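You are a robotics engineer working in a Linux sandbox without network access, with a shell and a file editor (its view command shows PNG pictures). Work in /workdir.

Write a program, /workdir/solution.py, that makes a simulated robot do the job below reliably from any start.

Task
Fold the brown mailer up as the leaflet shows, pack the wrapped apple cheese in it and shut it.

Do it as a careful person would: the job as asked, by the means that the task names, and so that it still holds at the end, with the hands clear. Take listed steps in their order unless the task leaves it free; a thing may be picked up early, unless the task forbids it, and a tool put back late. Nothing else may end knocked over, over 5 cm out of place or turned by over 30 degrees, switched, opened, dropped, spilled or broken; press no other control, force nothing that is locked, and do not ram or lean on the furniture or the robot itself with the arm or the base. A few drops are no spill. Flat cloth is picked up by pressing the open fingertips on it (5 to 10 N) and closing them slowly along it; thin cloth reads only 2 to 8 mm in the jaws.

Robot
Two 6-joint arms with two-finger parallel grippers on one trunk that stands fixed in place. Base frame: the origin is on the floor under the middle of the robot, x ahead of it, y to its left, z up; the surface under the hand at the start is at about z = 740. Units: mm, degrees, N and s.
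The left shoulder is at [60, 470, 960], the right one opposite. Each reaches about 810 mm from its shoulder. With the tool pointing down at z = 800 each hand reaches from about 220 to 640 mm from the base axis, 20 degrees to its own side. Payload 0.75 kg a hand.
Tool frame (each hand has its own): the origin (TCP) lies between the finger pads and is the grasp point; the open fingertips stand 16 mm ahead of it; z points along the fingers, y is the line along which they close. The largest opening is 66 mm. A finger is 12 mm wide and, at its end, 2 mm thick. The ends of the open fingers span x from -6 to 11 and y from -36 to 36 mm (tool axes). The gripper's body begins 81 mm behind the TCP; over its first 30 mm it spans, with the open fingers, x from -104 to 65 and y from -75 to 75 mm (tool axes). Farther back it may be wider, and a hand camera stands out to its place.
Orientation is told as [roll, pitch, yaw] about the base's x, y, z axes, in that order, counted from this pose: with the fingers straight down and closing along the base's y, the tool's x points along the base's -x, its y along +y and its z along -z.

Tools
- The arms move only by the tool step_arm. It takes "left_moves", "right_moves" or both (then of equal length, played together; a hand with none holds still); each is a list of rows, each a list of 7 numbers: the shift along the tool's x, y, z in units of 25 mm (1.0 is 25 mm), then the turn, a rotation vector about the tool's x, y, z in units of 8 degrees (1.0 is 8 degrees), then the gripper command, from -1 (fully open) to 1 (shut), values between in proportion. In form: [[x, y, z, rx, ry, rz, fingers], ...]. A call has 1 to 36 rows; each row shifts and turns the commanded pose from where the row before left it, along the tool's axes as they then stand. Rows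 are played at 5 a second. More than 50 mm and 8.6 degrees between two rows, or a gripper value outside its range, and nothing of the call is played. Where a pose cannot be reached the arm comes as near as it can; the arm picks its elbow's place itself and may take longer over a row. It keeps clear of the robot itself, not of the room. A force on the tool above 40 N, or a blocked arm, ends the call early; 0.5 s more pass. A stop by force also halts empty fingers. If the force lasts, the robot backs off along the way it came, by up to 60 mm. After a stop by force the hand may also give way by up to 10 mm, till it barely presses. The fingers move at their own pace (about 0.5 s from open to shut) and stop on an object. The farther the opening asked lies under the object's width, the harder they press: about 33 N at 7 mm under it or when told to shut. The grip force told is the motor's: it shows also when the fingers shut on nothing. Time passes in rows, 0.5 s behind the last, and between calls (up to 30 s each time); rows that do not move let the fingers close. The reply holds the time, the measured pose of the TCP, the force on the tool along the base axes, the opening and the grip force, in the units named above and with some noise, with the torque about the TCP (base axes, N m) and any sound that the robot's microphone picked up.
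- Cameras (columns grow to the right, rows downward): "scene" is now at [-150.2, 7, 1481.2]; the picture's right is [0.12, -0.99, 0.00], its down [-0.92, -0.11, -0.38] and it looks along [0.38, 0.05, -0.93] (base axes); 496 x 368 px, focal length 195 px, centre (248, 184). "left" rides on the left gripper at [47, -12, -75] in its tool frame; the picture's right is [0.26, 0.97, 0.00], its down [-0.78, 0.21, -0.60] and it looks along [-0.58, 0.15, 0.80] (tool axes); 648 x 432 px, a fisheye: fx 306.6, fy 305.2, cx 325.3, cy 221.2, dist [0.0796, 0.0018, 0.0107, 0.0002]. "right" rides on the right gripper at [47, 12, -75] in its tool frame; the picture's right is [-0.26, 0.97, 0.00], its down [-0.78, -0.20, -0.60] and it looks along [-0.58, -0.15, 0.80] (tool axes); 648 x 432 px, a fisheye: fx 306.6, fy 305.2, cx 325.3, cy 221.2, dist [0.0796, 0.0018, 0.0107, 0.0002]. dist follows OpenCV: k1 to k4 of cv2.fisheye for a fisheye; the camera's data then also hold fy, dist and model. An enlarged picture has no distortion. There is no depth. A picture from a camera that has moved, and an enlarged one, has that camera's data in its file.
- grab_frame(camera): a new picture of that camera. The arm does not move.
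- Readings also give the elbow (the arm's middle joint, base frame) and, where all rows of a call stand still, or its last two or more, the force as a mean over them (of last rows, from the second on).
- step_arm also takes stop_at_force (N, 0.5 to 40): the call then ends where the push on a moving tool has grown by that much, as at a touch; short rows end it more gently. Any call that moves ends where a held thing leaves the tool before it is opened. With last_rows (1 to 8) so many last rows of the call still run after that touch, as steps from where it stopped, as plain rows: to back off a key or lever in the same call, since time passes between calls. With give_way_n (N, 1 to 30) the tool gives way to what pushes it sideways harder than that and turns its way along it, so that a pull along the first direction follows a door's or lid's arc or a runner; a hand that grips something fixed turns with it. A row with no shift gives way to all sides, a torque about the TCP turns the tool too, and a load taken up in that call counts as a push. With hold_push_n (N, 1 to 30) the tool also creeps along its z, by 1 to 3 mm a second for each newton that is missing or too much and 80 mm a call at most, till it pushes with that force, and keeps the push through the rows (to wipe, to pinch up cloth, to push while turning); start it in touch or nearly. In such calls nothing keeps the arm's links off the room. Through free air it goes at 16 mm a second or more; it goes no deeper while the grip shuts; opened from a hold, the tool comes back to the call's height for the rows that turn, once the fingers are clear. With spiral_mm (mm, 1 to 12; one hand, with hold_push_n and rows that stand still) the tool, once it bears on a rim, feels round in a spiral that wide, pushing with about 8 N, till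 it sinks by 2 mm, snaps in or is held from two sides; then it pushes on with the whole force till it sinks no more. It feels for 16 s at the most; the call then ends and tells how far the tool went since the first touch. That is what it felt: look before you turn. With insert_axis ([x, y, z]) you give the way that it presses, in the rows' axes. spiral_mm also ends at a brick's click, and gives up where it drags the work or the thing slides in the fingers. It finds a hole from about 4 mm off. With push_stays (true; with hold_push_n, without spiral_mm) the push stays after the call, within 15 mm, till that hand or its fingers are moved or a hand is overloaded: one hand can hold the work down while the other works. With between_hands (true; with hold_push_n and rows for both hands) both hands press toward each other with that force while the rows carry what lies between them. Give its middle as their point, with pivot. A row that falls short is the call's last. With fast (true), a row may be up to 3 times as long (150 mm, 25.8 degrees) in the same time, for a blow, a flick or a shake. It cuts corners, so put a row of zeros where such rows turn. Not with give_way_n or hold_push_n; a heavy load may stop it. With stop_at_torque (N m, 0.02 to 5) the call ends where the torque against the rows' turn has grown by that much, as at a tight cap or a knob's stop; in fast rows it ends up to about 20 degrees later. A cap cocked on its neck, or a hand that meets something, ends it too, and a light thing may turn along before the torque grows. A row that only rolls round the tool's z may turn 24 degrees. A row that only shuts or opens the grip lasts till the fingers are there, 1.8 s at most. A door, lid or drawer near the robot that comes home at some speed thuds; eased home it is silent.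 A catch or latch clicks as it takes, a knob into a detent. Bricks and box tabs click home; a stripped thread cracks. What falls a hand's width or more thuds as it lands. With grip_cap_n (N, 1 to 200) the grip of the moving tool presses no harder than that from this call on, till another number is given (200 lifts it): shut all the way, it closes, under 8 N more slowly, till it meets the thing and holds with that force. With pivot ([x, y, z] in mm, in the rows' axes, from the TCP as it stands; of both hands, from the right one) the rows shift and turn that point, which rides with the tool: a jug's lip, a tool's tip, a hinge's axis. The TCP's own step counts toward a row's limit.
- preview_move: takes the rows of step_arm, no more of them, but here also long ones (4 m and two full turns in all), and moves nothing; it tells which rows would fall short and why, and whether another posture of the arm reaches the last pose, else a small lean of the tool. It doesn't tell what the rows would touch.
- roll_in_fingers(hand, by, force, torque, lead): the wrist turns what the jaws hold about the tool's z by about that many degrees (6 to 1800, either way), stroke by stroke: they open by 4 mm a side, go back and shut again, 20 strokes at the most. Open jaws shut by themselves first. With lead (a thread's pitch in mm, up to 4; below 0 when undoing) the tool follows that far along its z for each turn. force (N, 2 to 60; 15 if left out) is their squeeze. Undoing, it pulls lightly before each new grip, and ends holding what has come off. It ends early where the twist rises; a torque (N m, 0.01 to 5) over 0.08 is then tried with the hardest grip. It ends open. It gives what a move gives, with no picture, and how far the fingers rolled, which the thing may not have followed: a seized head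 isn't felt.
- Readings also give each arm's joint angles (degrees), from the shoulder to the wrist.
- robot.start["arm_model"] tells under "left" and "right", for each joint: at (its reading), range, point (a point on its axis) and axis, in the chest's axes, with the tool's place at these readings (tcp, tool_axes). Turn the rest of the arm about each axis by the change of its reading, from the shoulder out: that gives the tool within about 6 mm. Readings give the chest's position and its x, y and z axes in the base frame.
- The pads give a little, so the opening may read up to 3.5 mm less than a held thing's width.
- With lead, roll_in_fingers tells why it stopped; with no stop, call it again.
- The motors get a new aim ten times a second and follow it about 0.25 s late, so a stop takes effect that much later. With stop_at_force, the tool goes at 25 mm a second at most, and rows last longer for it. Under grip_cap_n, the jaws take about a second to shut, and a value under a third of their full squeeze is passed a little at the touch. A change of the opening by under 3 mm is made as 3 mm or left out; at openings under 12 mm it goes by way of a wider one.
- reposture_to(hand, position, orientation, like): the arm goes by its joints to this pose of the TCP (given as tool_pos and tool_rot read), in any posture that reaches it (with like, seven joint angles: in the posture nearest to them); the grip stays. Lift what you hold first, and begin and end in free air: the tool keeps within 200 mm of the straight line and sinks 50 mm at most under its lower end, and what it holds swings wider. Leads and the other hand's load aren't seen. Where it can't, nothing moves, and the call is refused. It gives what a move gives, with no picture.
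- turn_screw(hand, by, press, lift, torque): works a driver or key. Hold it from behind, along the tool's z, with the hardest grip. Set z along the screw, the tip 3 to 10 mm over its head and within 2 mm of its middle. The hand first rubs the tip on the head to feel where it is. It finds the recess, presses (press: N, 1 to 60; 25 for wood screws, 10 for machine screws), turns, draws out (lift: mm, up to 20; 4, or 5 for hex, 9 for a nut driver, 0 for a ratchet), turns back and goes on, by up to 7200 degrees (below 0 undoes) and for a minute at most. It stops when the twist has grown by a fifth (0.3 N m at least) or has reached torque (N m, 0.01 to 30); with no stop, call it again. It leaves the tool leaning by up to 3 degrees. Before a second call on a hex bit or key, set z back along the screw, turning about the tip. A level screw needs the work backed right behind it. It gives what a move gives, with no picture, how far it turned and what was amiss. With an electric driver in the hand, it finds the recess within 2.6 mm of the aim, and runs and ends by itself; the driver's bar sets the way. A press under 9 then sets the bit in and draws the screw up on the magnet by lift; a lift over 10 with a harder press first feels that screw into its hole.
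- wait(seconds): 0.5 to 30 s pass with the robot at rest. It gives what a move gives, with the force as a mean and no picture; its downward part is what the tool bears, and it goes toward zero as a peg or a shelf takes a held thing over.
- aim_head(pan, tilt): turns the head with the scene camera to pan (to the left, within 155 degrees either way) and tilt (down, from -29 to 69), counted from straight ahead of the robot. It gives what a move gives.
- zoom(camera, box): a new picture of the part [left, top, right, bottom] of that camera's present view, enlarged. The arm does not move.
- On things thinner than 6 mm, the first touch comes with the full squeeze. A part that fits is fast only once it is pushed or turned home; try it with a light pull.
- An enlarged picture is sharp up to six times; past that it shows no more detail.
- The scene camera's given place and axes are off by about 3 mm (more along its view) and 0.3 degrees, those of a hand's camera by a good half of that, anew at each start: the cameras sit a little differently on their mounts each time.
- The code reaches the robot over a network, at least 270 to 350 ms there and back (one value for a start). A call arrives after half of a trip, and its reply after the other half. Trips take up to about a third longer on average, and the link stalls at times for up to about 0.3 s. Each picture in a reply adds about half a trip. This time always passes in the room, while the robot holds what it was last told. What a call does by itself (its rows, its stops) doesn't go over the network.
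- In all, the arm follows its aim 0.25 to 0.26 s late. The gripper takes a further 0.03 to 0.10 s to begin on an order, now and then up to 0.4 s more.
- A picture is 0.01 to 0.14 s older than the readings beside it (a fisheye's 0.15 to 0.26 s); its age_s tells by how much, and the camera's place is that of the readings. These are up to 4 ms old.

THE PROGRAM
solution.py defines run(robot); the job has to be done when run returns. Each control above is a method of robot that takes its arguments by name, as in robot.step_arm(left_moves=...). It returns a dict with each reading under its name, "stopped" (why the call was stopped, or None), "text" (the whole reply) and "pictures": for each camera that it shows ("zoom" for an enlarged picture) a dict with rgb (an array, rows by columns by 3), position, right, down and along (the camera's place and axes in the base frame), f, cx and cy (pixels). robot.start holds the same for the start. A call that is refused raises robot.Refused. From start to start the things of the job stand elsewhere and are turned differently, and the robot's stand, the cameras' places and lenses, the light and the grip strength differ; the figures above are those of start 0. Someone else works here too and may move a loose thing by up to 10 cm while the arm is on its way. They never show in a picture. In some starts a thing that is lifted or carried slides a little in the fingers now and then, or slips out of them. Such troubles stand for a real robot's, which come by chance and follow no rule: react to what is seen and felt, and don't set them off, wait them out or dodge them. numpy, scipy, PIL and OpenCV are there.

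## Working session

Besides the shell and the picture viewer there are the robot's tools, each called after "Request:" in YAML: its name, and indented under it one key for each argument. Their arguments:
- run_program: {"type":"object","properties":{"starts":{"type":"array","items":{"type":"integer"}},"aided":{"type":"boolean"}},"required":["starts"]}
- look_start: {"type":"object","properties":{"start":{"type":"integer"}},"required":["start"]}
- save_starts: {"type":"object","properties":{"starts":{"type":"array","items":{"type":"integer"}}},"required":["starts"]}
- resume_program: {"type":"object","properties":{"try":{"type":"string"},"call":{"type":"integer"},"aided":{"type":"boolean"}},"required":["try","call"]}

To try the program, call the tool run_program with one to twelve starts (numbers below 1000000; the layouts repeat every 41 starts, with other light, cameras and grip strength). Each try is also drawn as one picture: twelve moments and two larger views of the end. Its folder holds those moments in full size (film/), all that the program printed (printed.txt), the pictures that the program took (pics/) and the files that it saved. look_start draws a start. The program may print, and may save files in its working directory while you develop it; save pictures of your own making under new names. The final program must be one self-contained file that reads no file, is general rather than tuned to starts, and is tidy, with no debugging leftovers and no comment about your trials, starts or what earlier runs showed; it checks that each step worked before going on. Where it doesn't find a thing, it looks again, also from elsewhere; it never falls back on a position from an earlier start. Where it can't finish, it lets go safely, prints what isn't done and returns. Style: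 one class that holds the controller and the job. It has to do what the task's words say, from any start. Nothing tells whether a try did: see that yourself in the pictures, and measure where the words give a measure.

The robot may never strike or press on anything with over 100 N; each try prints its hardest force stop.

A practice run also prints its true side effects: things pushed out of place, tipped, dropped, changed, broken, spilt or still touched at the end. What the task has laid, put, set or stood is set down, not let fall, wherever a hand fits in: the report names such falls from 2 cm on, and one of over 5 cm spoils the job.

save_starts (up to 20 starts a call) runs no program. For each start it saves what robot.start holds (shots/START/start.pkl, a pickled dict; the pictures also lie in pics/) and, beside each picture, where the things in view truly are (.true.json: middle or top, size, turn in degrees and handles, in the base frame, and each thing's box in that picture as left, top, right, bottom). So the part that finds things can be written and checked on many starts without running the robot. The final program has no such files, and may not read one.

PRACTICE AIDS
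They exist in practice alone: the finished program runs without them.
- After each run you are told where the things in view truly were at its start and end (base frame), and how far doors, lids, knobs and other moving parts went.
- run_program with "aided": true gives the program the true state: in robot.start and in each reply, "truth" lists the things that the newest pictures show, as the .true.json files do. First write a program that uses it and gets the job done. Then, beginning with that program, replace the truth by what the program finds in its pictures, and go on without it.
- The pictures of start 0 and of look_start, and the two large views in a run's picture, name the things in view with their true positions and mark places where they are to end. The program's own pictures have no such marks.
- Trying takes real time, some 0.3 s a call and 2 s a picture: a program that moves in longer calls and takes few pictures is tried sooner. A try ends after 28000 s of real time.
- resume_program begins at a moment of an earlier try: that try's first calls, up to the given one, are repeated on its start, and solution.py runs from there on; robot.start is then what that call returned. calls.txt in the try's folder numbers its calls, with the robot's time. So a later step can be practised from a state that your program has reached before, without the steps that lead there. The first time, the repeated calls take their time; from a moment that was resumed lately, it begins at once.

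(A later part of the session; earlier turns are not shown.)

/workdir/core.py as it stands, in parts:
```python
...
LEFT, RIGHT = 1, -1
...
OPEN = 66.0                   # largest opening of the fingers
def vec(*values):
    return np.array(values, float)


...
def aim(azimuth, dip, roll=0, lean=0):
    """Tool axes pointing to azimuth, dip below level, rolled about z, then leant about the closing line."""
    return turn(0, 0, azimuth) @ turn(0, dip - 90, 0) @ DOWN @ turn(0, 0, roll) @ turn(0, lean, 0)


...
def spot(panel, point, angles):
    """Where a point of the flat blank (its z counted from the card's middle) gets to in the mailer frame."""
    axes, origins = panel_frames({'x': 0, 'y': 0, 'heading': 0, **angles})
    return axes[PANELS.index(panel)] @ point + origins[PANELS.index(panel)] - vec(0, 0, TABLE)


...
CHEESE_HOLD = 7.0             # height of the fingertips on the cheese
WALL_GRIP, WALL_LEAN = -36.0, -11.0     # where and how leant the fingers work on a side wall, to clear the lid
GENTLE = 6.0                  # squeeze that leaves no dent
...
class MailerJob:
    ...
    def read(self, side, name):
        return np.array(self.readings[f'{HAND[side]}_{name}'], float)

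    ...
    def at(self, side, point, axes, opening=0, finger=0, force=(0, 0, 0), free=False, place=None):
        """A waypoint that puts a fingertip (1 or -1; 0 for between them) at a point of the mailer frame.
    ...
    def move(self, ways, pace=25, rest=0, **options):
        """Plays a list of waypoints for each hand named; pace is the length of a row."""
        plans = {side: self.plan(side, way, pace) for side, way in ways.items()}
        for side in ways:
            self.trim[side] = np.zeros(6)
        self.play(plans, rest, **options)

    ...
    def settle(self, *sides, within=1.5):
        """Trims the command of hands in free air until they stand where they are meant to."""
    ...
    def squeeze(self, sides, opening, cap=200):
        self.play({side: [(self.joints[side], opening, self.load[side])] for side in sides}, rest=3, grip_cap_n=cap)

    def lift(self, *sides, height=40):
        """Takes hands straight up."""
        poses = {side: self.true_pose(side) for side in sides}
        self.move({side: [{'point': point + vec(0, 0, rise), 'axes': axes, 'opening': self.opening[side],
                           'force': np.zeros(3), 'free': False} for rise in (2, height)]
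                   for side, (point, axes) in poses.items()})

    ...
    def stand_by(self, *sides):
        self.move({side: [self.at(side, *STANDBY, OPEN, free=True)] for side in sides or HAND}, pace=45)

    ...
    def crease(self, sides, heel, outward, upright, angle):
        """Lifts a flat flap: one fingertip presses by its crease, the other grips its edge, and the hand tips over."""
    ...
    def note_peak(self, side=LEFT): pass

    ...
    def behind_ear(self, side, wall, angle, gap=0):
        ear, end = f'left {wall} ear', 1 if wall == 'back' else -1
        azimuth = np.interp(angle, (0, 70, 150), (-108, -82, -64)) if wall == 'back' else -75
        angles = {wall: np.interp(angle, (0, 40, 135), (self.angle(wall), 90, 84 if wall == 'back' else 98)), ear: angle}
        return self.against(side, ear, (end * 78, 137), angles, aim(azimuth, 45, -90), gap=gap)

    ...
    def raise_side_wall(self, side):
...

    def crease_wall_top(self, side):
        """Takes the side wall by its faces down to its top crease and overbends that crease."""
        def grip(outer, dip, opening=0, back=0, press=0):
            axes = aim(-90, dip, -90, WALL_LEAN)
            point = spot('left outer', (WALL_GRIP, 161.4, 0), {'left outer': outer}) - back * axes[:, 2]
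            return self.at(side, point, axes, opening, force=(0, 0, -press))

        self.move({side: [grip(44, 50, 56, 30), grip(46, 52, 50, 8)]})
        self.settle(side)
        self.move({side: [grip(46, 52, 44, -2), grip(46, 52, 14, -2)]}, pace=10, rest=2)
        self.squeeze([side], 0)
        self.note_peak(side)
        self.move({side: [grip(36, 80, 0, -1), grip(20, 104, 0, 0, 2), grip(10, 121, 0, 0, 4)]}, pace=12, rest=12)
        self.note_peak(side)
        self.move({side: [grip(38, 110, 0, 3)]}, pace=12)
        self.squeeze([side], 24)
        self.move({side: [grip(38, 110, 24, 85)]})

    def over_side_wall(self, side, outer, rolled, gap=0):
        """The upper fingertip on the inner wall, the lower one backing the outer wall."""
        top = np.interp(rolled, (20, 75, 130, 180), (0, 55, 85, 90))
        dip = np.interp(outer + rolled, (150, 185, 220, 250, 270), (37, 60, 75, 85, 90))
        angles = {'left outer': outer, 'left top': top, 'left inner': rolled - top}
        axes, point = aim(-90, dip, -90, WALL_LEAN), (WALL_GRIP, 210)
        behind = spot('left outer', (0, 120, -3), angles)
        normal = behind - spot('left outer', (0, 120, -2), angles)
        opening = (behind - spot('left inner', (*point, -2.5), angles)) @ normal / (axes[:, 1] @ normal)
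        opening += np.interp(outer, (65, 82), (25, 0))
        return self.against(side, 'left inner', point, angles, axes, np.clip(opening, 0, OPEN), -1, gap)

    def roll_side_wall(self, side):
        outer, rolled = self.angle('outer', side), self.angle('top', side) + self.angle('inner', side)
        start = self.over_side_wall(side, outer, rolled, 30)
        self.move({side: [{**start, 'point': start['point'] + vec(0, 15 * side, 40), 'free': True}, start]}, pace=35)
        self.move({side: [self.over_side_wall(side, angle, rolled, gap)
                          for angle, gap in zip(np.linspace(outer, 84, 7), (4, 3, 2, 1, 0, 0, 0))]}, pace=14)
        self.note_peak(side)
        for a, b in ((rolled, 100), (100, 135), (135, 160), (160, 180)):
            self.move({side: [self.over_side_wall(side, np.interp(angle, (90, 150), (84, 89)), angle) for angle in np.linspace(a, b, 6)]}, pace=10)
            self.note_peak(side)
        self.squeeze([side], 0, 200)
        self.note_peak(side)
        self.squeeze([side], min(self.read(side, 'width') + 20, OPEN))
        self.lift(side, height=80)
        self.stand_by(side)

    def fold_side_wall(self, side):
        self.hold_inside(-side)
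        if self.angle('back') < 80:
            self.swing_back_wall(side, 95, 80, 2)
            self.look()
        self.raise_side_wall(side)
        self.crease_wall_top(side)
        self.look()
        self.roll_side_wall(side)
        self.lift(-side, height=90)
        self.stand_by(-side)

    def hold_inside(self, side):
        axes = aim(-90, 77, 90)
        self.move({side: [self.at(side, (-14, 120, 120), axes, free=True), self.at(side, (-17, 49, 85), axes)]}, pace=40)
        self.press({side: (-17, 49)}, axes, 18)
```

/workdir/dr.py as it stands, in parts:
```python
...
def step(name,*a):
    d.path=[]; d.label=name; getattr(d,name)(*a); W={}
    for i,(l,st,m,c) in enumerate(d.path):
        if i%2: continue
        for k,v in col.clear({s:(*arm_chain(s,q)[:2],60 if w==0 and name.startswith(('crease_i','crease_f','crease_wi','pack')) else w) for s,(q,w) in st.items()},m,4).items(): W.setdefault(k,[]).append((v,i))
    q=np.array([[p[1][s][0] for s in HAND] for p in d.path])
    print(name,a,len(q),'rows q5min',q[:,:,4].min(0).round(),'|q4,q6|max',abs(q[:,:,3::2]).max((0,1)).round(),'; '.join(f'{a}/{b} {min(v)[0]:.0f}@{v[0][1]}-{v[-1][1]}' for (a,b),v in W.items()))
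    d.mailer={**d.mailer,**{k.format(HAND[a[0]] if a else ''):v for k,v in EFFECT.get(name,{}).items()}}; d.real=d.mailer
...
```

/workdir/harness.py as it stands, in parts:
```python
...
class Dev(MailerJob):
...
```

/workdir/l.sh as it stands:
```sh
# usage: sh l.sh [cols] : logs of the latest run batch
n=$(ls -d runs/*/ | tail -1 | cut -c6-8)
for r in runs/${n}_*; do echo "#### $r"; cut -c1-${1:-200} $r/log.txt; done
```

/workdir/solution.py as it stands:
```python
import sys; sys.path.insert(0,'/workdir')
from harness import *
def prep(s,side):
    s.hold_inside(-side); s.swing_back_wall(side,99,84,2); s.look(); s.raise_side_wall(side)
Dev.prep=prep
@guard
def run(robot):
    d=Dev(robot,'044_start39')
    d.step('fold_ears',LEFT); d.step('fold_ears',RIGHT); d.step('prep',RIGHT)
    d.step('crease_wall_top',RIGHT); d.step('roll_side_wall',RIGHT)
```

```bash
cd /workdir && python3 - <<'E'
s=open('/workdir/core.py').read()
a=s.index('    def crease_wall_top'); b=s.index('    def over_side_wall')
s=s[:a]+'''    def crease_wall_top(self, side):
        """Takes the side wall by its faces down to its top crease and overbends that crease."""
        def grip(outer, dip, opening=0, back=0, press=0):
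            axes = aim(-90, dip, 90)
            point = spot('left outer', (-16, 161.4, 0), {'left outer': outer}) - back * axes[:, 2]
            return self.at(side, point, axes, opening, force=(0, 0, -press))

        self.move({side: [self.at(side, (-16, 235, 125), aim(-90, 45, -90), OPEN), {**grip(42, 76, 56, 90), 'free': True}]}, pace=40)
        self.move({side: [grip(46, 76, 56, 12)]})
        self.settle(side)
        self.move({side: [grip(46, 76, 50, -1.5), grip(46, 76, 14, -1.5)]}, pace=10, rest=2)
        self.squeeze([side], 0)
        self.note_peak(side)
        self.move({side: [grip(36, 90, 0, -1), grip(20, 108, 0, 0, 2), grip(10, 122, 0, 0, 4)]}, pace=12, rest=12)
        self.note_peak(side)
        self.move({side: [grip(38, 110, 0, 3)]}, pace=12)
        self.squeeze([side], 24)
        self.move({side: [grip(38, 110, 24, 85)]})

'''+s[b:]
s=s.replace("WALL_GRIP, WALL_LEAN = -36.0, -11.0","WALL_GRIP, WALL_LEAN = -31.0, -11.0")
s=s.replace("aim(azimuth, 45, -90), gap=gap)","aim(azimuth, np.interp(angle, (20, 75), (39, 45)), -90), gap=gap)")
open('/workdir/core.py','w').write(s)
E
python3 dr.py 385 "{'back':90,'front':88,'left back ear':-31,'left front ear':-22,'right back ear':-32,'right front ear':-32,'left inner':18,'right inner':18}"
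```

```text
fold_ears (1,) 145 rows q5min [17. 30.] |q4,q6|max [147. 116.] l.fin+1/left back ear -1@30-36; l.fin-1/left back ear -1@30-36; l.d405/left wing 3@54-58; l.fin-1/left front ear -1@82-88; l.fin+1/left front ear -1@84-88
fold_ears (-1,) 148 rows q5min [30. 17.] |q4,q6|max [148. 116.] r.fin-1/right back ear -1@30-36; r.fin+1/right back ear -1@30-36; r.d405/right wing 3@56-60; r.fin-1/right front ear -1@84-88; r.fin+1/right front ear -1@84-88
prep (-1,) 141 rows q5min [42. 41.] |q4,q6|max [ 94. 142.] l.fin-1/left front ear 3@36-140; r.fin-1/lid -1@64-68; r.fin-1/right wing -1@64-70; r.fin+1/lid -1@66-68; r.fin+1/right wing -1@66-68; r.fin+1/right inner -0@102-102
crease_wall_top (-1,) 56 rows q5min [42. 39.] |q4,q6|max [ 76. 150.] l.fin-1/left front ear 3@0-54; r.fin-1/right inner -1@36-50; r.fin+1/right inner -1@38-46; r.fin-1/right top -1@40-48; r.fin+1/right top -1@40-48; r.fin+1/right outer -1@42-48; r.fin-1/right outer -1@46-48; r.fin+1/right front ear 2@46-48
roll_side_wall (-1,) 82 rows q5min [42. 15.] |q4,q6|max [122. 138.] l.fin-1/left front ear 3@0-80; r.fin+1/right inner -1@14-68; r.fin-1/right inner 2@34-34; r.fin+1/right front ear -1@56-68; r.fin-1/front 2@62-68; r.fin-1/right front ear -1@66-66; r.fin+1/front 2@66-66
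```

Request:
resume_program:
  try: "044_start39"
  call: 237
  aided: true

```text
start 39: the program ran to its end; ended at 693 s after 107 calls; force stops 0; side effects: parcel box is still touched; picture: runs/045_start39/film.png
truly, at the start (base frame, mm): brown mailer middle [320.0, 117.0, 741.0], turned -89.0 degrees; wrapped apple cheese middle [266.0, -230.0, 756.0], turned -92.0 degrees; brown mailer inside top [324.0, 117.0, 743.0], turned -89.0 degrees; brown mailer left outer wall middle [316.0, 247.0, 741.0], turned to 0.0 degrees (shut 90.0, open 0.0); brown mailer right inner wall middle [325.0, -82.0, 741.0], turned to 0.0 degrees (shut 90.0, open 0.0); brown mailer back wall middle [413.0, 120.0, 741.0], turned to -0.0 degrees (shut 90.0, open 0.0); brown mailer right wall top middle [324.0, -47.0, 741.0], turned to 0.0 degrees (shut 90.0, open 0.0); brown mailer front wall middle [227.0, 115.0, 741.0], turned to 0.0 degrees (shut 90.0, open 0.0); brown mailer right front ear middle [231.0, -7.0, 741.0], turned to -0.0 degrees (shut 90.0, open 0.0); brown mailer right outer wall middle [323.0, -13.0, 741.0], turned to 0.0 degrees (shut 90.0, open 0.0); brown mailer left back ear middle [408.0, 242.0, 741.0], turned to 0.0 degrees (shut 90.0, open 0.0); brown mailer left wall top middle [315.0, 282.0, 741.0], turned to 0.0 degrees (shut 90.0, open 0.0); brown mailer left front ear middle [225.0, 237.0, 741.0], turned to -0.0 degrees (shut 90.0, open 0.0); brown mailer left inner wall middle [314.0, 316.0, 741.0], turned to 0.0 degrees (shut 90.0, open 0.0); brown mailer right back ear middle [414.0, -3.0, 741.0], turned to 0.0 degrees (shut 90.0, open 0.0); brown mailer lid middle [504.0, 122.0, 741.0], turned to 0.0 degrees (shut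 90.0, open 0.0)
truly, at the end (base frame, mm): brown mailer middle [397.0, 16.0, 741.0], turned -84.0 degrees; wrapped apple cheese middle [590.0, -333.0, 756.0], turned -90.0 degrees; brown mailer inside top [401.0, 16.0, 743.0], turned -84.0 degrees; brown mailer left front ear middle [351.0, 109.0, 774.0], turned to 83.9 degrees (shut 90.0, open 0.0); brown mailer left back ear middle [425.0, 114.0, 774.0], turned to 89.5 degrees (shut 90.0, open 0.0); brown mailer front wall middle [334.0, 9.0, 773.0], turned to 85.8 degrees (shut 90.0, open 0.0); brown mailer left outer wall middle [384.0, 145.0, 742.0], turned to 0.1 degrees (shut 90.0, open 0.0); brown mailer back wall middle [462.0, 22.0, 773.0], turned to 84.0 degrees (shut 90.0, open 0.0); brown mailer left wall top middle [381.0, 180.0, 742.0], turned to 0.1 degrees (shut 90.0, open 0.0); brown mailer left inner wall middle [377.0, 212.0, 751.0], turned to 18.1 degrees (shut 90.0, open 0.0); brown mailer lid middle [472.0, 23.0, 864.0], turned to -0.4 degrees (shut 90.0, open 0.0); brown mailer right front ear middle [371.0, -85.0, 774.0], turned to 84.0 degrees (shut 90.0, open 0.0); brown mailer left lid wing middle [461.0, 133.0, 865.0], turned to 0.1 degrees (shut 90.0, open 0.0); brown mailer right back ear middle [444.0, -76.0, 774.0], turned to 88.3 degrees (shut 90.0, open 0.0); brown mailer right wall top middle [411.0, -121.0, 793.0], turned to 59.1 degrees (shut 90.0, open 0.0); brown mailer right inner wall middle [408.0, -93.0, 810.0], turned to 45.3 degrees (shut 90.0, open 0.0)
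truly, parts that move: brown mailer left outer wall turns from 90 (shut) to 0 (open) degrees: 0 at the start, -0.5 to 0.1 on the way, 0.1 at the end; brown mailer right inner wall turns from 90 (shut) to 0 (open) degrees: 0 at the start, 0 to 80.7 on the way, 45.3 at the end; brown mailer back wall turns from 90 (shut) to 0 (open) degrees: -0 at the start, -0 to 155.5 on the way, 84 at the end; brown mailer right wall top turns from 90 (shut) to 0 (open) degrees: 0 at the start, 0 to 104.4 on the way, 59.1 at the end; brown mailer front wall turns from 90 (shut) to 0 (open) degrees: 0 at the start, 0 to 154.8 on the way, 85.8 at the end; brown mailer right front ear turns from 90 (shut) to 0 (open) degrees: -0 at the start, -58.4 to 145.3 on the way, 84 at the end; brown mailer right outer wall turns from 90 (shut) to 0 (open) degrees: 0 at the start, -0.1 to 89 on the way, 49.8 at the end; brown mailer left back ear turns from 90 (shut) to 0 (open) degrees: 0 at the start, -56.3 to 154.7 on the way, 89.5 at the end
```

```bash
cd /workdir && sed -i 's/^for r in runs.*/for r in runs\/${n}_*; do echo "#### $r"; sed "s\/ ear\/E\/g; s\/: \/=\/g; s\/, \/ \/g; s\/front\/f\/g; s\/back\/b\/g; s\/inner\/in\/g; s\/outer\/out\/g; s\/  *\/ \/g" $r\/log.txt | cut -c1-${1:-200}; done/' l.sh && sh l.sh 200
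```

```text
#### runs/045_start39
resumed at call 237 468.7 468.7
>> fold_ears 1
247 l tip [44.1 57.6 20.6] err [ 3.1 -1.4 0.4] F [-3.8 3.8 2. ] w 0.0 [44.1 57.6 20.6]
 ang 248 {Rin=18 b=83 f=88 RfE=-32 LbE=155 LfE=-22 Lin=18 RbE=-32} [388.0 8.0 742.0] 1.0 0
253 l tip [-28.2 64.5 13.2] err [-4.4 -7.6 0.2] F [-1. 5. 3.8] w 0.0 [-28.2 64.5 13.2]
 ang 254 {Rin=18 b=83 f=86 RfE=-32 LbE=90 LfE=145 Lin=18 RbE=-32} [388.0 8.0 742.0] 1.0 0
 ang 260 {Rin=18 b=83 f=86 RfE=-32 LbE=90 LfE=84 Lin=18 RbE=-32} [388.0 8.0 742.0] 1.0 0
== fold_ears=call 261 t 524.0 383.8 4.6 0.6
>> fold_ears -1
271 r tip [45.8 59.8 19.9] err [ 4.8 -0.7 -0.3] F [-4.8 -4.4 3.7] w 0.0 [45.8 59.8 19.9]
 ang 272 {Rin=18 b=83 f=86 RfE=-32 LbE=90 LfE=84 Lin=18 RbE=156} [389.0 8.0 742.0] 1.0 0
277 r tip [-27.4 66.3 13.3] err [-3.7 5.7 0.3] F [-1.6 -3.7 2.6] w 0.0 [-27.4 66.3 13.3]
 ang 278 {Rin=18 b=83 f=87 RfE=145 LbE=90 LfE=84 Lin=18 RbE=90} [388.0 8.0 742.0] 1.0 0
 ang 284 {Rin=18 b=83 f=87 RfE=84 LbE=90 LfE=84 Lin=18 RbE=90} [388.0 9.0 741.0] 1.0 0
== fold_ears=call 285 t 579.3 383.7 5.9 0.8
>> prep -1
294 r tip [57.5 73.7 84. ] err [ 5.5 -1.7 0.4] F [12.3 3.4 -4.6] w 0.0 [57.5 73.7 84. ]
 ang 295 {Rin=18 b=92 f=87 RfE=84 LbE=90 LfE=84 Lin=18 RbE=90 lid=3 Rlid wing=5} [386.0 8.0 741.0] 0.0 0
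 ang 299 {Rin=18 b=92 f=87 RfE=84 LbE=90 LfE=84 Lin=18 RbE=90} [386.0 8.0 741.0] -1.0 0
305 r tip [-10.9 74.2 109.3] err [-1.1 4. -1.2] F [-5.5 -5.2 1.9] w 66.0 [-11.7 35.5 162.7]
 ang 306 {Rin=36 b=80 Rtop=8 f=86 RfE=88 Rout=82 LbE=90 LfE=84 Lin=18 RbE=90 Rlid wing=3} [397.0 16.0 741.0] 6.0 0
 ang 308 {Rin=22 b=80 f=86 RfE=84 Rout=43 LbE=90 LfE=84 Lin=18 RbE=90 Rlid wing=3} [397.0 16.0 741.0] 6.0 0
== prep=call 309 t 630.8 392.9 13.2 5.5
>> crease_wall_top -1
316 r tip [-15.6 141.3 42.6] err [ 0.6 -1.4 -3.3] F [-4.1 -4.4 6. ] w 4.0 [-15.6 145.1 41.6]
 ang 317 {Rin=16 b=80 Rtop=25 f=86 RfE=84 Rout=43 LbE=90 LfE=84 Lin=18 RbE=90 Rlid wing=3} [397.0 16.0 741.0] 6.0 0
318 r tip [-13.7 158.5 9.6] err [ 2.2 1. -2. ] F [-5.3 -8. 5.6] w 2.6 [-13.7 160.7 11. ]
 ang 319 {Rin=17 b=80 Rtop=104 f=86 RfE=92 Rout=6 LbE=90 LfE=84 Lin=18 RbE=90 Rlid wing=3} [397.0 16.0 741.0] 6.0 0
 ang 323 {Rin=18 b=80 Rtop=58 f=87 RfE=84 Rout=28 LbE=90 LfE=84 Lin=18 RbE=90 Rlid wing=3} [397.0 16.0 741.0] 6.0 0
== crease_wall_top=call 324 t 659.3 393.0 12.5 5.6
>> roll_side_wall -1
326 r tip [-26.7 111.1 36.7] err [ 5. -4.8 -2.4] F [ 0.4 -3.8 -5.4] w 65.0 [-26.1 66.1 83.6]
 ang 327 {Rin=24 b=80 Rtop=64 f=86 RfE=87 Rout=74 LbE=90 LfE=84 Lin=18 RbE=90 Rlid wing=3} [397.0 16.0 741.0] 6.0 0
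328 r tip [-26.7 106.6 38.8] err [ 4.4 -1.5 0.2] F [-4.6 -6.9 3.2] w 56.8 [-26.5 57.5 67.5]
 ang 329 {Rin=26 b=80 Rtop=74 f=86 RfE=88 Rout=81 LbE=90 LfE=84 Lin=18 RbE=90 Rlid wing=3} [397.0 16.0 741.0] 6.0 0
 ! 330 stopped in row 6 (right hand)=the held thing left the tool; the commanded pose is now the measured one
332 r tip [-28.4 100.8 30.3] err [2.5 1.2 1.2] F [-3.3 -6.2 2.8] w 41.9 [-28.3 60.2 40.5]
 ang 333 {Rin=56 b=82 Rtop=77 f=86 RfE=89 Rout=88 LbE=90 LfE=84 Lin=18 RbE=89 Rlid wing=3} [397.0 16.0 741.0] 6.0 0
334 r tip [-28. 99.9 27.4] err [2.8 0.8 2.9] F [-5.5 -8.3 4.5] w 25.4 [-28. 74.6 29.8]
 ang 335 {Rin=74 b=83 Rtop=82 f=86 RfE=89 Rout=89 LbE=90 LfE=84 Lin=18 RbE=89 Rlid wing=3} [397.0 16.0 741.0] 6.0 0
336 r tip [-28.4 98.8 27.3] err [1.9 5.3 4.6] F [-3.8 -5.9 4.4] w 18.2 [-28.3 80.6 27.7]
 ang 337 {Rin=80 b=84 Rtop=86 f=86 RfE=89 Rout=89 LbE=90 LfE=84 Lin=18 RbE=89 Rlid wing=3} [397.0 16.0 741.0] 6.0 0
338 r tip [-28.6 99.1 27.3] err [1.8 5. 4.6] F [-2.2 -3.9 4.7] w 18.2 [-28.5 80.9 27.6]
 ang 339 {Rin=81 b=84 Rtop=85 f=86 RfE=89 Rout=89 LbE=90 LfE=84 Lin=18 RbE=89 Rlid wing=3} [397.0 16.0 741.0] 6.0 0
 ang 343 {Rin=45 b=84 Rtop=59 f=86 RfE=84 Rout=50 LbE=90 LfE=84 Lin=18 RbE=88 Rlid wing=3} [397.0 16.0 741.0] 6.0 0
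== roll_side_wall=call 344 t 692.5 393.2 12.0 5.7
```

```bash
cd /workdir && python3 - <<'E'
s=open('/workdir/core.py').read()
s=s.replace("WALL_GRIP, WALL_LEAN = -31.0, -11.0","WALL_GRIP, WALL_LEAN = -31.0, -8.0")
s=s.replace("dip = np.interp(outer + rolled, (150, 185, 220, 250, 270), (37, 60, 75, 85, 90))","dip = np.interp(outer + rolled, (150, 185, 220, 245, 254, 269), (37, 60, 77, 95, 95, 90))")
s=s.replace("(WALL_GRIP, 210)","(WALL_GRIP, 215)")
s=s.replace('''        for a, b in ((rolled, 100), (100, 135), (135, 160), (160, 180)):''','''        for a, b in ((rolled, 135), (135, 157), (157, 170), (170, 180)):''')
s=s.replace('''        self.squeeze([side], 0, 200)
        self.note_peak(side)
''','''        self.squeeze([side], 0, 200)
        self.note_peak(side)
        for cap in (12, 7):
            self.squeeze([side], 0, cap)
            self.note_peak(side)
''')
open('/workdir/core.py','w').write(s)
E
cat > solution.py <<'E'
import sys; sys.path.insert(0,'/workdir')
from harness import *
def prep(s,side):
    s.hold_inside(-side); s.raise_side_wall(side)
Dev.prep=prep
@guard
def run(robot):
    d=Dev(robot,'045_start39')
    d.step('prep',RIGHT)
    d.step('crease_wall_top',RIGHT); d.step('roll_side_wall',RIGHT)
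E
python3 dr.py 385 "{'back':85,'front':87,'left back ear':90,'left front ear':84,'right back ear':90,'right front ear':84,'left inner':18,'right inner':18}"
```

```text
prep (-1,) 88 rows q5min [42. 41.] |q4,q6|max [ 94. 142.] l.fin-1/left front ear 3@36-86; r.fin+1/right inner 1@48-50
crease_wall_top (-1,) 56 rows q5min [42. 39.] |q4,q6|max [ 76. 150.] l.fin-1/left front ear 3@0-54; r.fin-1/right inner -1@36-50; r.fin+1/right inner -1@38-46; r.fin-1/right top -1@40-48; r.fin+1/right top -1@40-48; r.fin+1/right outer -1@42-48; r.fin-1/right outer -1@46-48; r.fin+1/right front ear 2@46-46
roll_side_wall (-1,) 88 rows q5min [42. 19.] |q4,q6|max [114. 138.] l.fin-1/left front ear 3@0-86; r.fin+1/right inner -1@12-74; r.fin+1/right front ear -1@54-74; l.rail/r.rail -7@56-66; r.fin-1/right front ear -1@72-72
```

Request:
resume_program:
  try: "045_start39"
  call: 285
  aided: true

```text
start 39: the program ran to its end; ended at 660 s after 38 calls; force stops 1, the hardest at 40 N; side effects: none; picture: runs/046_start39/film.png
truly, at the start (base frame, mm): brown mailer middle [320.0, 117.0, 741.0], turned -89.0 degrees; wrapped apple cheese middle [266.0, -230.0, 756.0], turned -92.0 degrees; brown mailer inside top [324.0, 117.0, 743.0], turned -89.0 degrees; brown mailer left outer wall middle [316.0, 247.0, 741.0], turned to 0.0 degrees (shut 90.0, open 0.0); brown mailer right inner wall middle [325.0, -82.0, 741.0], turned to 0.0 degrees (shut 90.0, open 0.0); brown mailer back wall middle [413.0, 120.0, 741.0], turned to -0.0 degrees (shut 90.0, open 0.0); brown mailer right wall top middle [324.0, -47.0, 741.0], turned to 0.0 degrees (shut 90.0, open 0.0); brown mailer front wall middle [227.0, 115.0, 741.0], turned to 0.0 degrees (shut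 90.0, open 0.0); brown mailer right front ear middle [231.0, -7.0, 741.0], turned to -0.0 degrees (shut 90.0, open 0.0); brown mailer right outer wall middle [323.0, -13.0, 741.0], turned to 0.0 degrees (shut 90.0, open 0.0); brown mailer left back ear middle [408.0, 242.0, 741.0], turned to 0.0 degrees (shut 90.0, open 0.0); brown mailer left wall top middle [315.0, 282.0, 741.0], turned to 0.0 degrees (shut 90.0, open 0.0); brown mailer left front ear middle [225.0, 237.0, 741.0], turned to -0.0 degrees (shut 90.0, open 0.0); brown mailer left inner wall middle [314.0, 316.0, 741.0], turned to 0.0 degrees (shut 90.0, open 0.0); brown mailer right back ear middle [414.0, -3.0, 741.0], turned to 0.0 degrees (shut 90.0, open 0.0); brown mailer lid middle [504.0, 122.0, 741.0], turned to 0.0 degrees (shut 90.0, open 0.0)
truly, at the end (base frame, mm): brown mailer middle [396.0, 41.0, 741.0], turned -90.0 degrees; wrapped apple cheese middle [590.0, -333.0, 756.0], turned -90.0 degrees; brown mailer inside top [400.0, 41.0, 743.0], turned -90.0 degrees; brown mailer left inner wall middle [395.0, 239.0, 751.0], turned to 18.1 degrees (shut 90.0, open 0.0); brown mailer left wall top middle [395.0, 206.0, 742.0], turned to 0.1 degrees (shut 90.0, open 0.0); brown mailer left lid wing middle [472.0, 152.0, 865.0], turned to 0.1 degrees (shut 90.0, open 0.0); brown mailer left outer wall middle [395.0, 171.0, 742.0], turned to 0.0 degrees (shut 90.0, open 0.0); brown mailer left front ear middle [360.0, 139.0, 773.0], turned to 83.6 degrees (shut 90.0, open 0.0); brown mailer right inner wall middle [398.0, -110.0, 810.0], turned to 0.2 degrees (shut 90.0, open 0.0); brown mailer left back ear middle [434.0, 137.0, 775.0], turned to 89.3 degrees (shut 90.0, open 0.0); brown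 mailer right wall top middle [398.0, -112.0, 776.0], turned to 62.7 degrees (shut 90.0, open 0.0); brown mailer right outer wall middle [397.0, -85.0, 757.0], turned to 29.3 degrees (shut 90.0, open 0.0); brown mailer right lid wing middle [473.0, -68.0, 865.0], turned to 0.0 degrees (shut 90.0, open 0.0); brown mailer right front ear middle [361.0, -57.0, 773.0], turned to 83.8 degrees (shut 90.0, open 0.0); brown mailer right back ear middle [435.0, -53.0, 775.0], turned to 90.2 degrees (shut 90.0, open 0.0); brown mailer lid middle [472.0, 42.0, 864.0], turned to 0.4 degrees (shut 90.0, open 0.0)
truly, parts that move: brown mailer left outer wall turns from 90 (shut) to 0 (open) degrees: 0 at the start, 0 to 0.1 on the way, 0 at the end; brown mailer right inner wall turns from 90 (shut) to 0 (open) degrees: 0 at the start, 0 to 33.8 on the way, 0.2 at the end; brown mailer back wall turns from 90 (shut) to 0 (open) degrees: -0 at the start, -0 to 94.5 on the way, 83 at the end; brown mailer right wall top turns from 90 (shut) to 0 (open) degrees: 0 at the start, 0 to 101.5 on the way, 62.7 at the end; brown mailer front wall turns from 90 (shut) to 0 (open) degrees: 0 at the start, 0 to 88.2 on the way, 86.6 at the end; brown mailer right front ear turns from 90 (shut) to 0 (open) degrees: -0 at the start, -32.5 to 145.3 on the way, 83.8 at the end; brown mailer right outer wall turns from 90 (shut) to 0 (open) degrees: 0 at the start, 0 to 84.8 on the way, 29.3 at the end; brown mailer left back ear turns from 90 (shut) to 0 (open) degrees: 0 at the start, -31 to 154.7 on the way, 89.3 at the end
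```

```bash
cd /workdir && sh l.sh 200 | sed 's/LbE=90 LfE=84 Lin=18//'
```

```text
#### runs/046_start39
resumed at call 285 579.3 579.3
>> prep -1
298 r tip [ -9.4 76.3 110.6] err [0.5 1.9 0. ] F [-4.2 -5.9 2.1] w 65.7 [ -9.7 37.7 163.8]
 ang 299 {Rin=33 b=83 Rtop=7 f=86 RfE=89 Rout=85  RbE=90} [388.0 9.0 741.0] 1.0 0
 ang 301 {Rin=22 b=83 f=86 RfE=84 Rout=44  RbE=90} [388.0 9.0 741.0] 1.0 0
== prep=call 302 t 613.2 383.6 5.7 0.7
>> crease_wall_top -1
306 r tip [-13.6 136.3 46.7] err [2.2 3.4 0.8] F [-6.1 -5.9 6.9] w 4.0 [-13.6 140.2 45.7]
 ang 307 {Rin=18 b=83 Rtop=17 f=86 RfE=84 Rout=49  RbE=90} [388.0 9.0 741.0] 1.0 0
308 r tip [-12.9 158.2 10. ] err [ 3. 1.2 -1.6] F [-2.4 -7. 6. ] w 2.6 [-12.9 160.4 11.4]
 ang 309 {Rin=19 b=83 Rtop=102 f=86 RfE=90 Rout=7  RbE=90} [388.0 9.0 741.0] 1.0 0
 ang 313 {Rin=18 b=83 Rtop=57 f=86 RfE=84 Rout=30  RbE=90} [388.0 9.0 741.0] 1.0 0
== crease_wall_top=call 314 t 638.6 383.8 5.5 0.7
>> roll_side_wall -1
 ! 316 stopped in row 13 (right hand)=the force on the tool passed its limit at 40 N (the readings are from after the stop); the commanded pose is now the measured one
STOP stopped in row 13 (right hand)=the force on the tool passed
 ang 322 {b=83 Rtop=63 f=87 RfE=84 Rout=29 LbE=89 LfE=84 Lin=18 RbE=90} [396.0 41.0 741.0] 0.0 0
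== roll_side_wall=call 323 t 659.5 392.4 38.0 0.3
```

```bash
cd /workdir && python3 - <<'E'
s=open('/workdir/core.py').read()
s=s.replace("        self.move({side: [grip(38, 110, 24, 85)]})\n","        self.move({side: [grip(38, 110, 24, 100), self.at(side, (-16, 215, 150), aim(-90, 80, 90), 24)]}, pace=35)\n")
s=s.replace("(150, 185, 220, 245, 254, 269), (37, 60, 77, 95, 95, 90))","(150, 185, 220, 239, 246, 254, 269), (37, 60, 77, 88, 95, 95, 91))")
a=s.index('    def roll_side_wall'); b=s.index('    def fold_side_wall')
s=s[:a]+'''    def roll_side_wall(self, side):
        def roll(first, last):
            self.move({side: [self.over_side_wall(side, np.interp(angle, (90, 150), (84, 89)), angle)
                              for angle in np.linspace(first, last, 2 + int((last - first) / 7))]}, pace=10)
            self.note_peak(side)

        outer, rolled = self.angle('outer', side), self.angle('top', side) + self.angle('inner', side)
        start = self.over_side_wall(side, outer, rolled, 30)
        self.move({side: [{**start, 'point': start['point'] + vec(0, 30 * side, 55), 'free': True}, start]}, pace=35)
        self.move({side: [self.over_side_wall(side, angle, rolled, gap)
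                          for angle, gap in zip(np.linspace(outer, 84, 7), (4, 3, 2, 1, 0, 0, 0))]}, pace=14)
        roll(rolled, 150)
        self.leave_inside(-side)
        roll(150, 165)
        roll(165, 180)
        self.squeeze([side], 0, 200)
        self.note_peak(side)
        for cap in (12, 7):
            self.squeeze([side], 0, cap)
            self.note_peak(side)
        self.squeeze([side], min(self.read(side, 'width') + 20, OPEN))
        self.lift(side, height=80)
        self.stand_by(side)

    def leave_inside(self, side):
        self.lift(side, height=3)
        self.move({side: [self.at(side, point, aim(-90, 77, 90)) for point in ((-17, 68, 85), (-17, 170, 110))]}, pace=35)

'''+s[b:]
open('/workdir/core.py','w').write(s)
E
cat > solution.py <<'E'
import sys; sys.path.insert(0,'/workdir')
from harness import *
@guard
def run(robot):
    d=Dev(robot,'046_start39')
    if robot is None: d.step('hold_inside',LEFT)
    d.step('crease_wall_top',RIGHT); d.step('roll_side_wall',RIGHT)
E
python3 dr.py 385 "{'back':85,'front':87,'left back ear':90,'left front ear':84,'right back ear':90,'right front ear':84,'left inner':18,'right inner':18,'right outer':44}"
```

```text
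hold_inside (1,) 39 rows q5min [42. 48.] |q4,q6|max [ 41. 142.] l.fin-1/left front ear 3@36-38
crease_wall_top (-1,) 61 rows q5min [42. 39.] |q4,q6|max [ 64. 150.] l.fin-1/left front ear 3@0-60; r.fin-1/right inner -1@36-52; r.fin+1/right inner -1@40-50; r.fin-1/right top -1@42-50; r.fin+1/right top -1@42-50; r.fin+1/right outer -1@44-50; r.fin-1/right outer -1@46-50; r.fin+1/right front ear -1@48-48; r.fin+1/right back ear 2@48-48
roll_side_wall (-1,) 93 rows q5min [42. 19.] |q4,q6|max [114. 149.] l.fin-1/left front ear 3@0-58; r.fin-1/right inner 2@34-34; r.fin+1/right inner -1@38-80; r.fin+1/right front ear -1@54-80; l.rail/r.rail 2@56-60; r.fin-1/right front ear 0@76-78
```

```bash
cd /workdir && wc -l core.py harness.py solution.py && cat solution.py && cat harness.py
```

```text
 1067 core.py
   76 harness.py
    7 solution.py
 1150 total
import sys; sys.path.insert(0,'/workdir')
from harness import *
@guard
def run(robot):
    d=Dev(robot,'046_start39')
    if robot is None: d.step('hold_inside',LEFT)
    d.step('crease_wall_top',RIGHT); d.step('roll_side_wall',RIGHT)
import sys,pickle,glob,builtins,traceback,time
import numpy as np, core
from core import *
np.set_printoptions(precision=1,suppress=True,linewidth=200)
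_f=[]
def log(*a):
    if not _f: _f.append(open('log.txt','w'))
    builtins.print(*[f'{x:.1f}' if isinstance(x,(float,np.floating)) else {k:round(float(v),1) if isinstance(v,(float,np.floating)) else v for k,v in x.items()} if isinstance(x,dict) else x for x in a],file=_f[0],flush=True)
core.print=log
class Dev(MailerJob):
    def __init__(s,robot,run=None):
        s.n=0; s.truth={}; s.rec=[]
        if run is None: super().__init__(robot)
        else:
            snaps=[pickle.load(open(f,'rb')) for f in glob.glob(f'/workdir/runs/{run}/snap*.pkl')]
            sn=min(snaps,key=lambda x:abs(x['readings']['time_s']-robot.start.get('time_s',x['readings']['time_s'])))
            s.__dict__.update(sn); s.robot=robot; s.rec=[]; log('resumed at call',s.n,s.readings['time_s'],robot.start.get('time_s'))
        s.note(robot.start)
    def note(s,r):
        for t in r.get('truth') or []: s.truth[t['name'].replace('brown mailer','').strip() or 'base']=t
    def call(s,tool,**a):
        s.n+=1; r=super().call(tool,**a); s.note(r)
        if tool=='zoom': s.last_zoom=r['pictures']['zoom']
        if tool in('step_arm','reposture_to'):
            extra=[l[:170] for l in r['text'].split('\n') if l.strip() and not l.startswith(('left_','right_','time_s','chest','head pan','truth')) and 'joints allow' not in l and 'stops so far' not in l]
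            if r['stopped'] or extra: log('   !',s.n,r['stopped'] or extra)
        return r
    def snap(s,name):
        s.call('wait',seconds=0.5)
        d={k:v for k,v in s.__dict__.items() if k not in('robot','rec')}; d['readings']={k:v for k,v in s.readings.items() if k!='pictures'}
        pickle.dump(d,open(f'snap{s.n}.pkl','wb')); log(f'== {name}: call {s.n} t {s.readings["time_s"]}',*[s.mailer[k] for k in('x','y','heading')])
    def sight(s,side):
        b=s.true_pose(side); ok=super().sight(side); a=s.true_pose(side)
        log('sight',HAND[side],ok,a[0]-b[0],turn_of(a[1]@b[1].T),s.calibration[side]); return ok
    def say(s,side,finger=0,*more):
        m=s.true_pose(side,s.joints[side])[0]
        log(s.n,HAND[side][0],'tip',s.fingertip(side,finger),'err',s.true_pose(side)[0]-m,'F',s.read(side,'contact_force'),'w',s.read(side,'width'),*more)
    def shot(s,P=(20,0,40),size=420):
        v=s.zoom(to_world(s.mailer,vec(*P)),size); s.angles(); return v
    def angles(s):
        b=s.truth.get('base')
        if b: log('   ang',s.n,{k.replace(' wall','').replace('left ','L').replace('right ','R'):round(t['now']) for k,t in s.truth.items() if 'now' in t and abs(t['now'])>1.5 and 'switch' not in k}.__repr__().replace("'",''),b['centre'],b['yaw']+90,b['tilt'])
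    def true_state(s):
        b=s.truth['base']; m={'x':b['centre'][0],'y':b['centre'][1],'heading':b['yaw']+90}
        for k,t in s.truth.items():
            if 'now' in t and 'switch' not in k: m[k.replace('wall top','top').replace(' wall','').replace('lid wing','wing').replace(' flap','')]=t['now']
        return m
    def note_crease(s,sides,f,shot=False):
        for side in sides: s.say(side,f,s.fingertip(side,-f),s.read(side,'grip_force'))
        if shot: s.shot(size=600)
    def note_peak(s,side=LEFT):
        s.say(side,1,s.fingertip(side,-1))
        s.shot(size=600)
    def closeup(s,side,P,half=90):
        v=s.hand_view(side)[0]; c=np.clip(project(v,to_world(s.mailer,vec(*P))),(half,half*.67),(648-half,432-half*.67))
        s.call('zoom',camera=HAND[side],box=[int(x) for x in np.r_[c-(half,half*.67),c+(half,half*.67)]])
    def look(s,*names):
        v=s.zoom(to_world(s.mailer,vec(30,0,50)),560); s.angles(); m=s.true_state()
        if not hasattr(s,'bias'): s.bias={k:s.mailer[k]-m[k] for k in'xy'}
        for k in'xy': m[k]+=s.bias[k]
        pickle.dump((s.last_zoom,s.scene_error,s.mailer,m),open(f'look{s.n}.pkl','wb'))
        about=to_world(m,(0,0,0)); c,_,agree,found=fit_camera(v,m,about,vec(3,3,.01,.001,.001,1),5)
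        s.mailer={**m,'x':m['x']-c[0],'y':m['y']-c[1],'heading':m['heading']-c[5]}
    def step(s,name,*a):
        log('>>',name,*a[:1])
        try: getattr(s,name)(*a)
        except Stopped as e: log('STOP',str(e)[:60]); s.recover()
        s.look(); s.snap(name)
    def stages(s,*names):
        for n in names:
            getattr(s,n)(); s.snap(n)
def guard(f):
    def run(robot):
        try: f(robot)
        except Exception: log(traceback.format_exc()[-900:])
    return run
```

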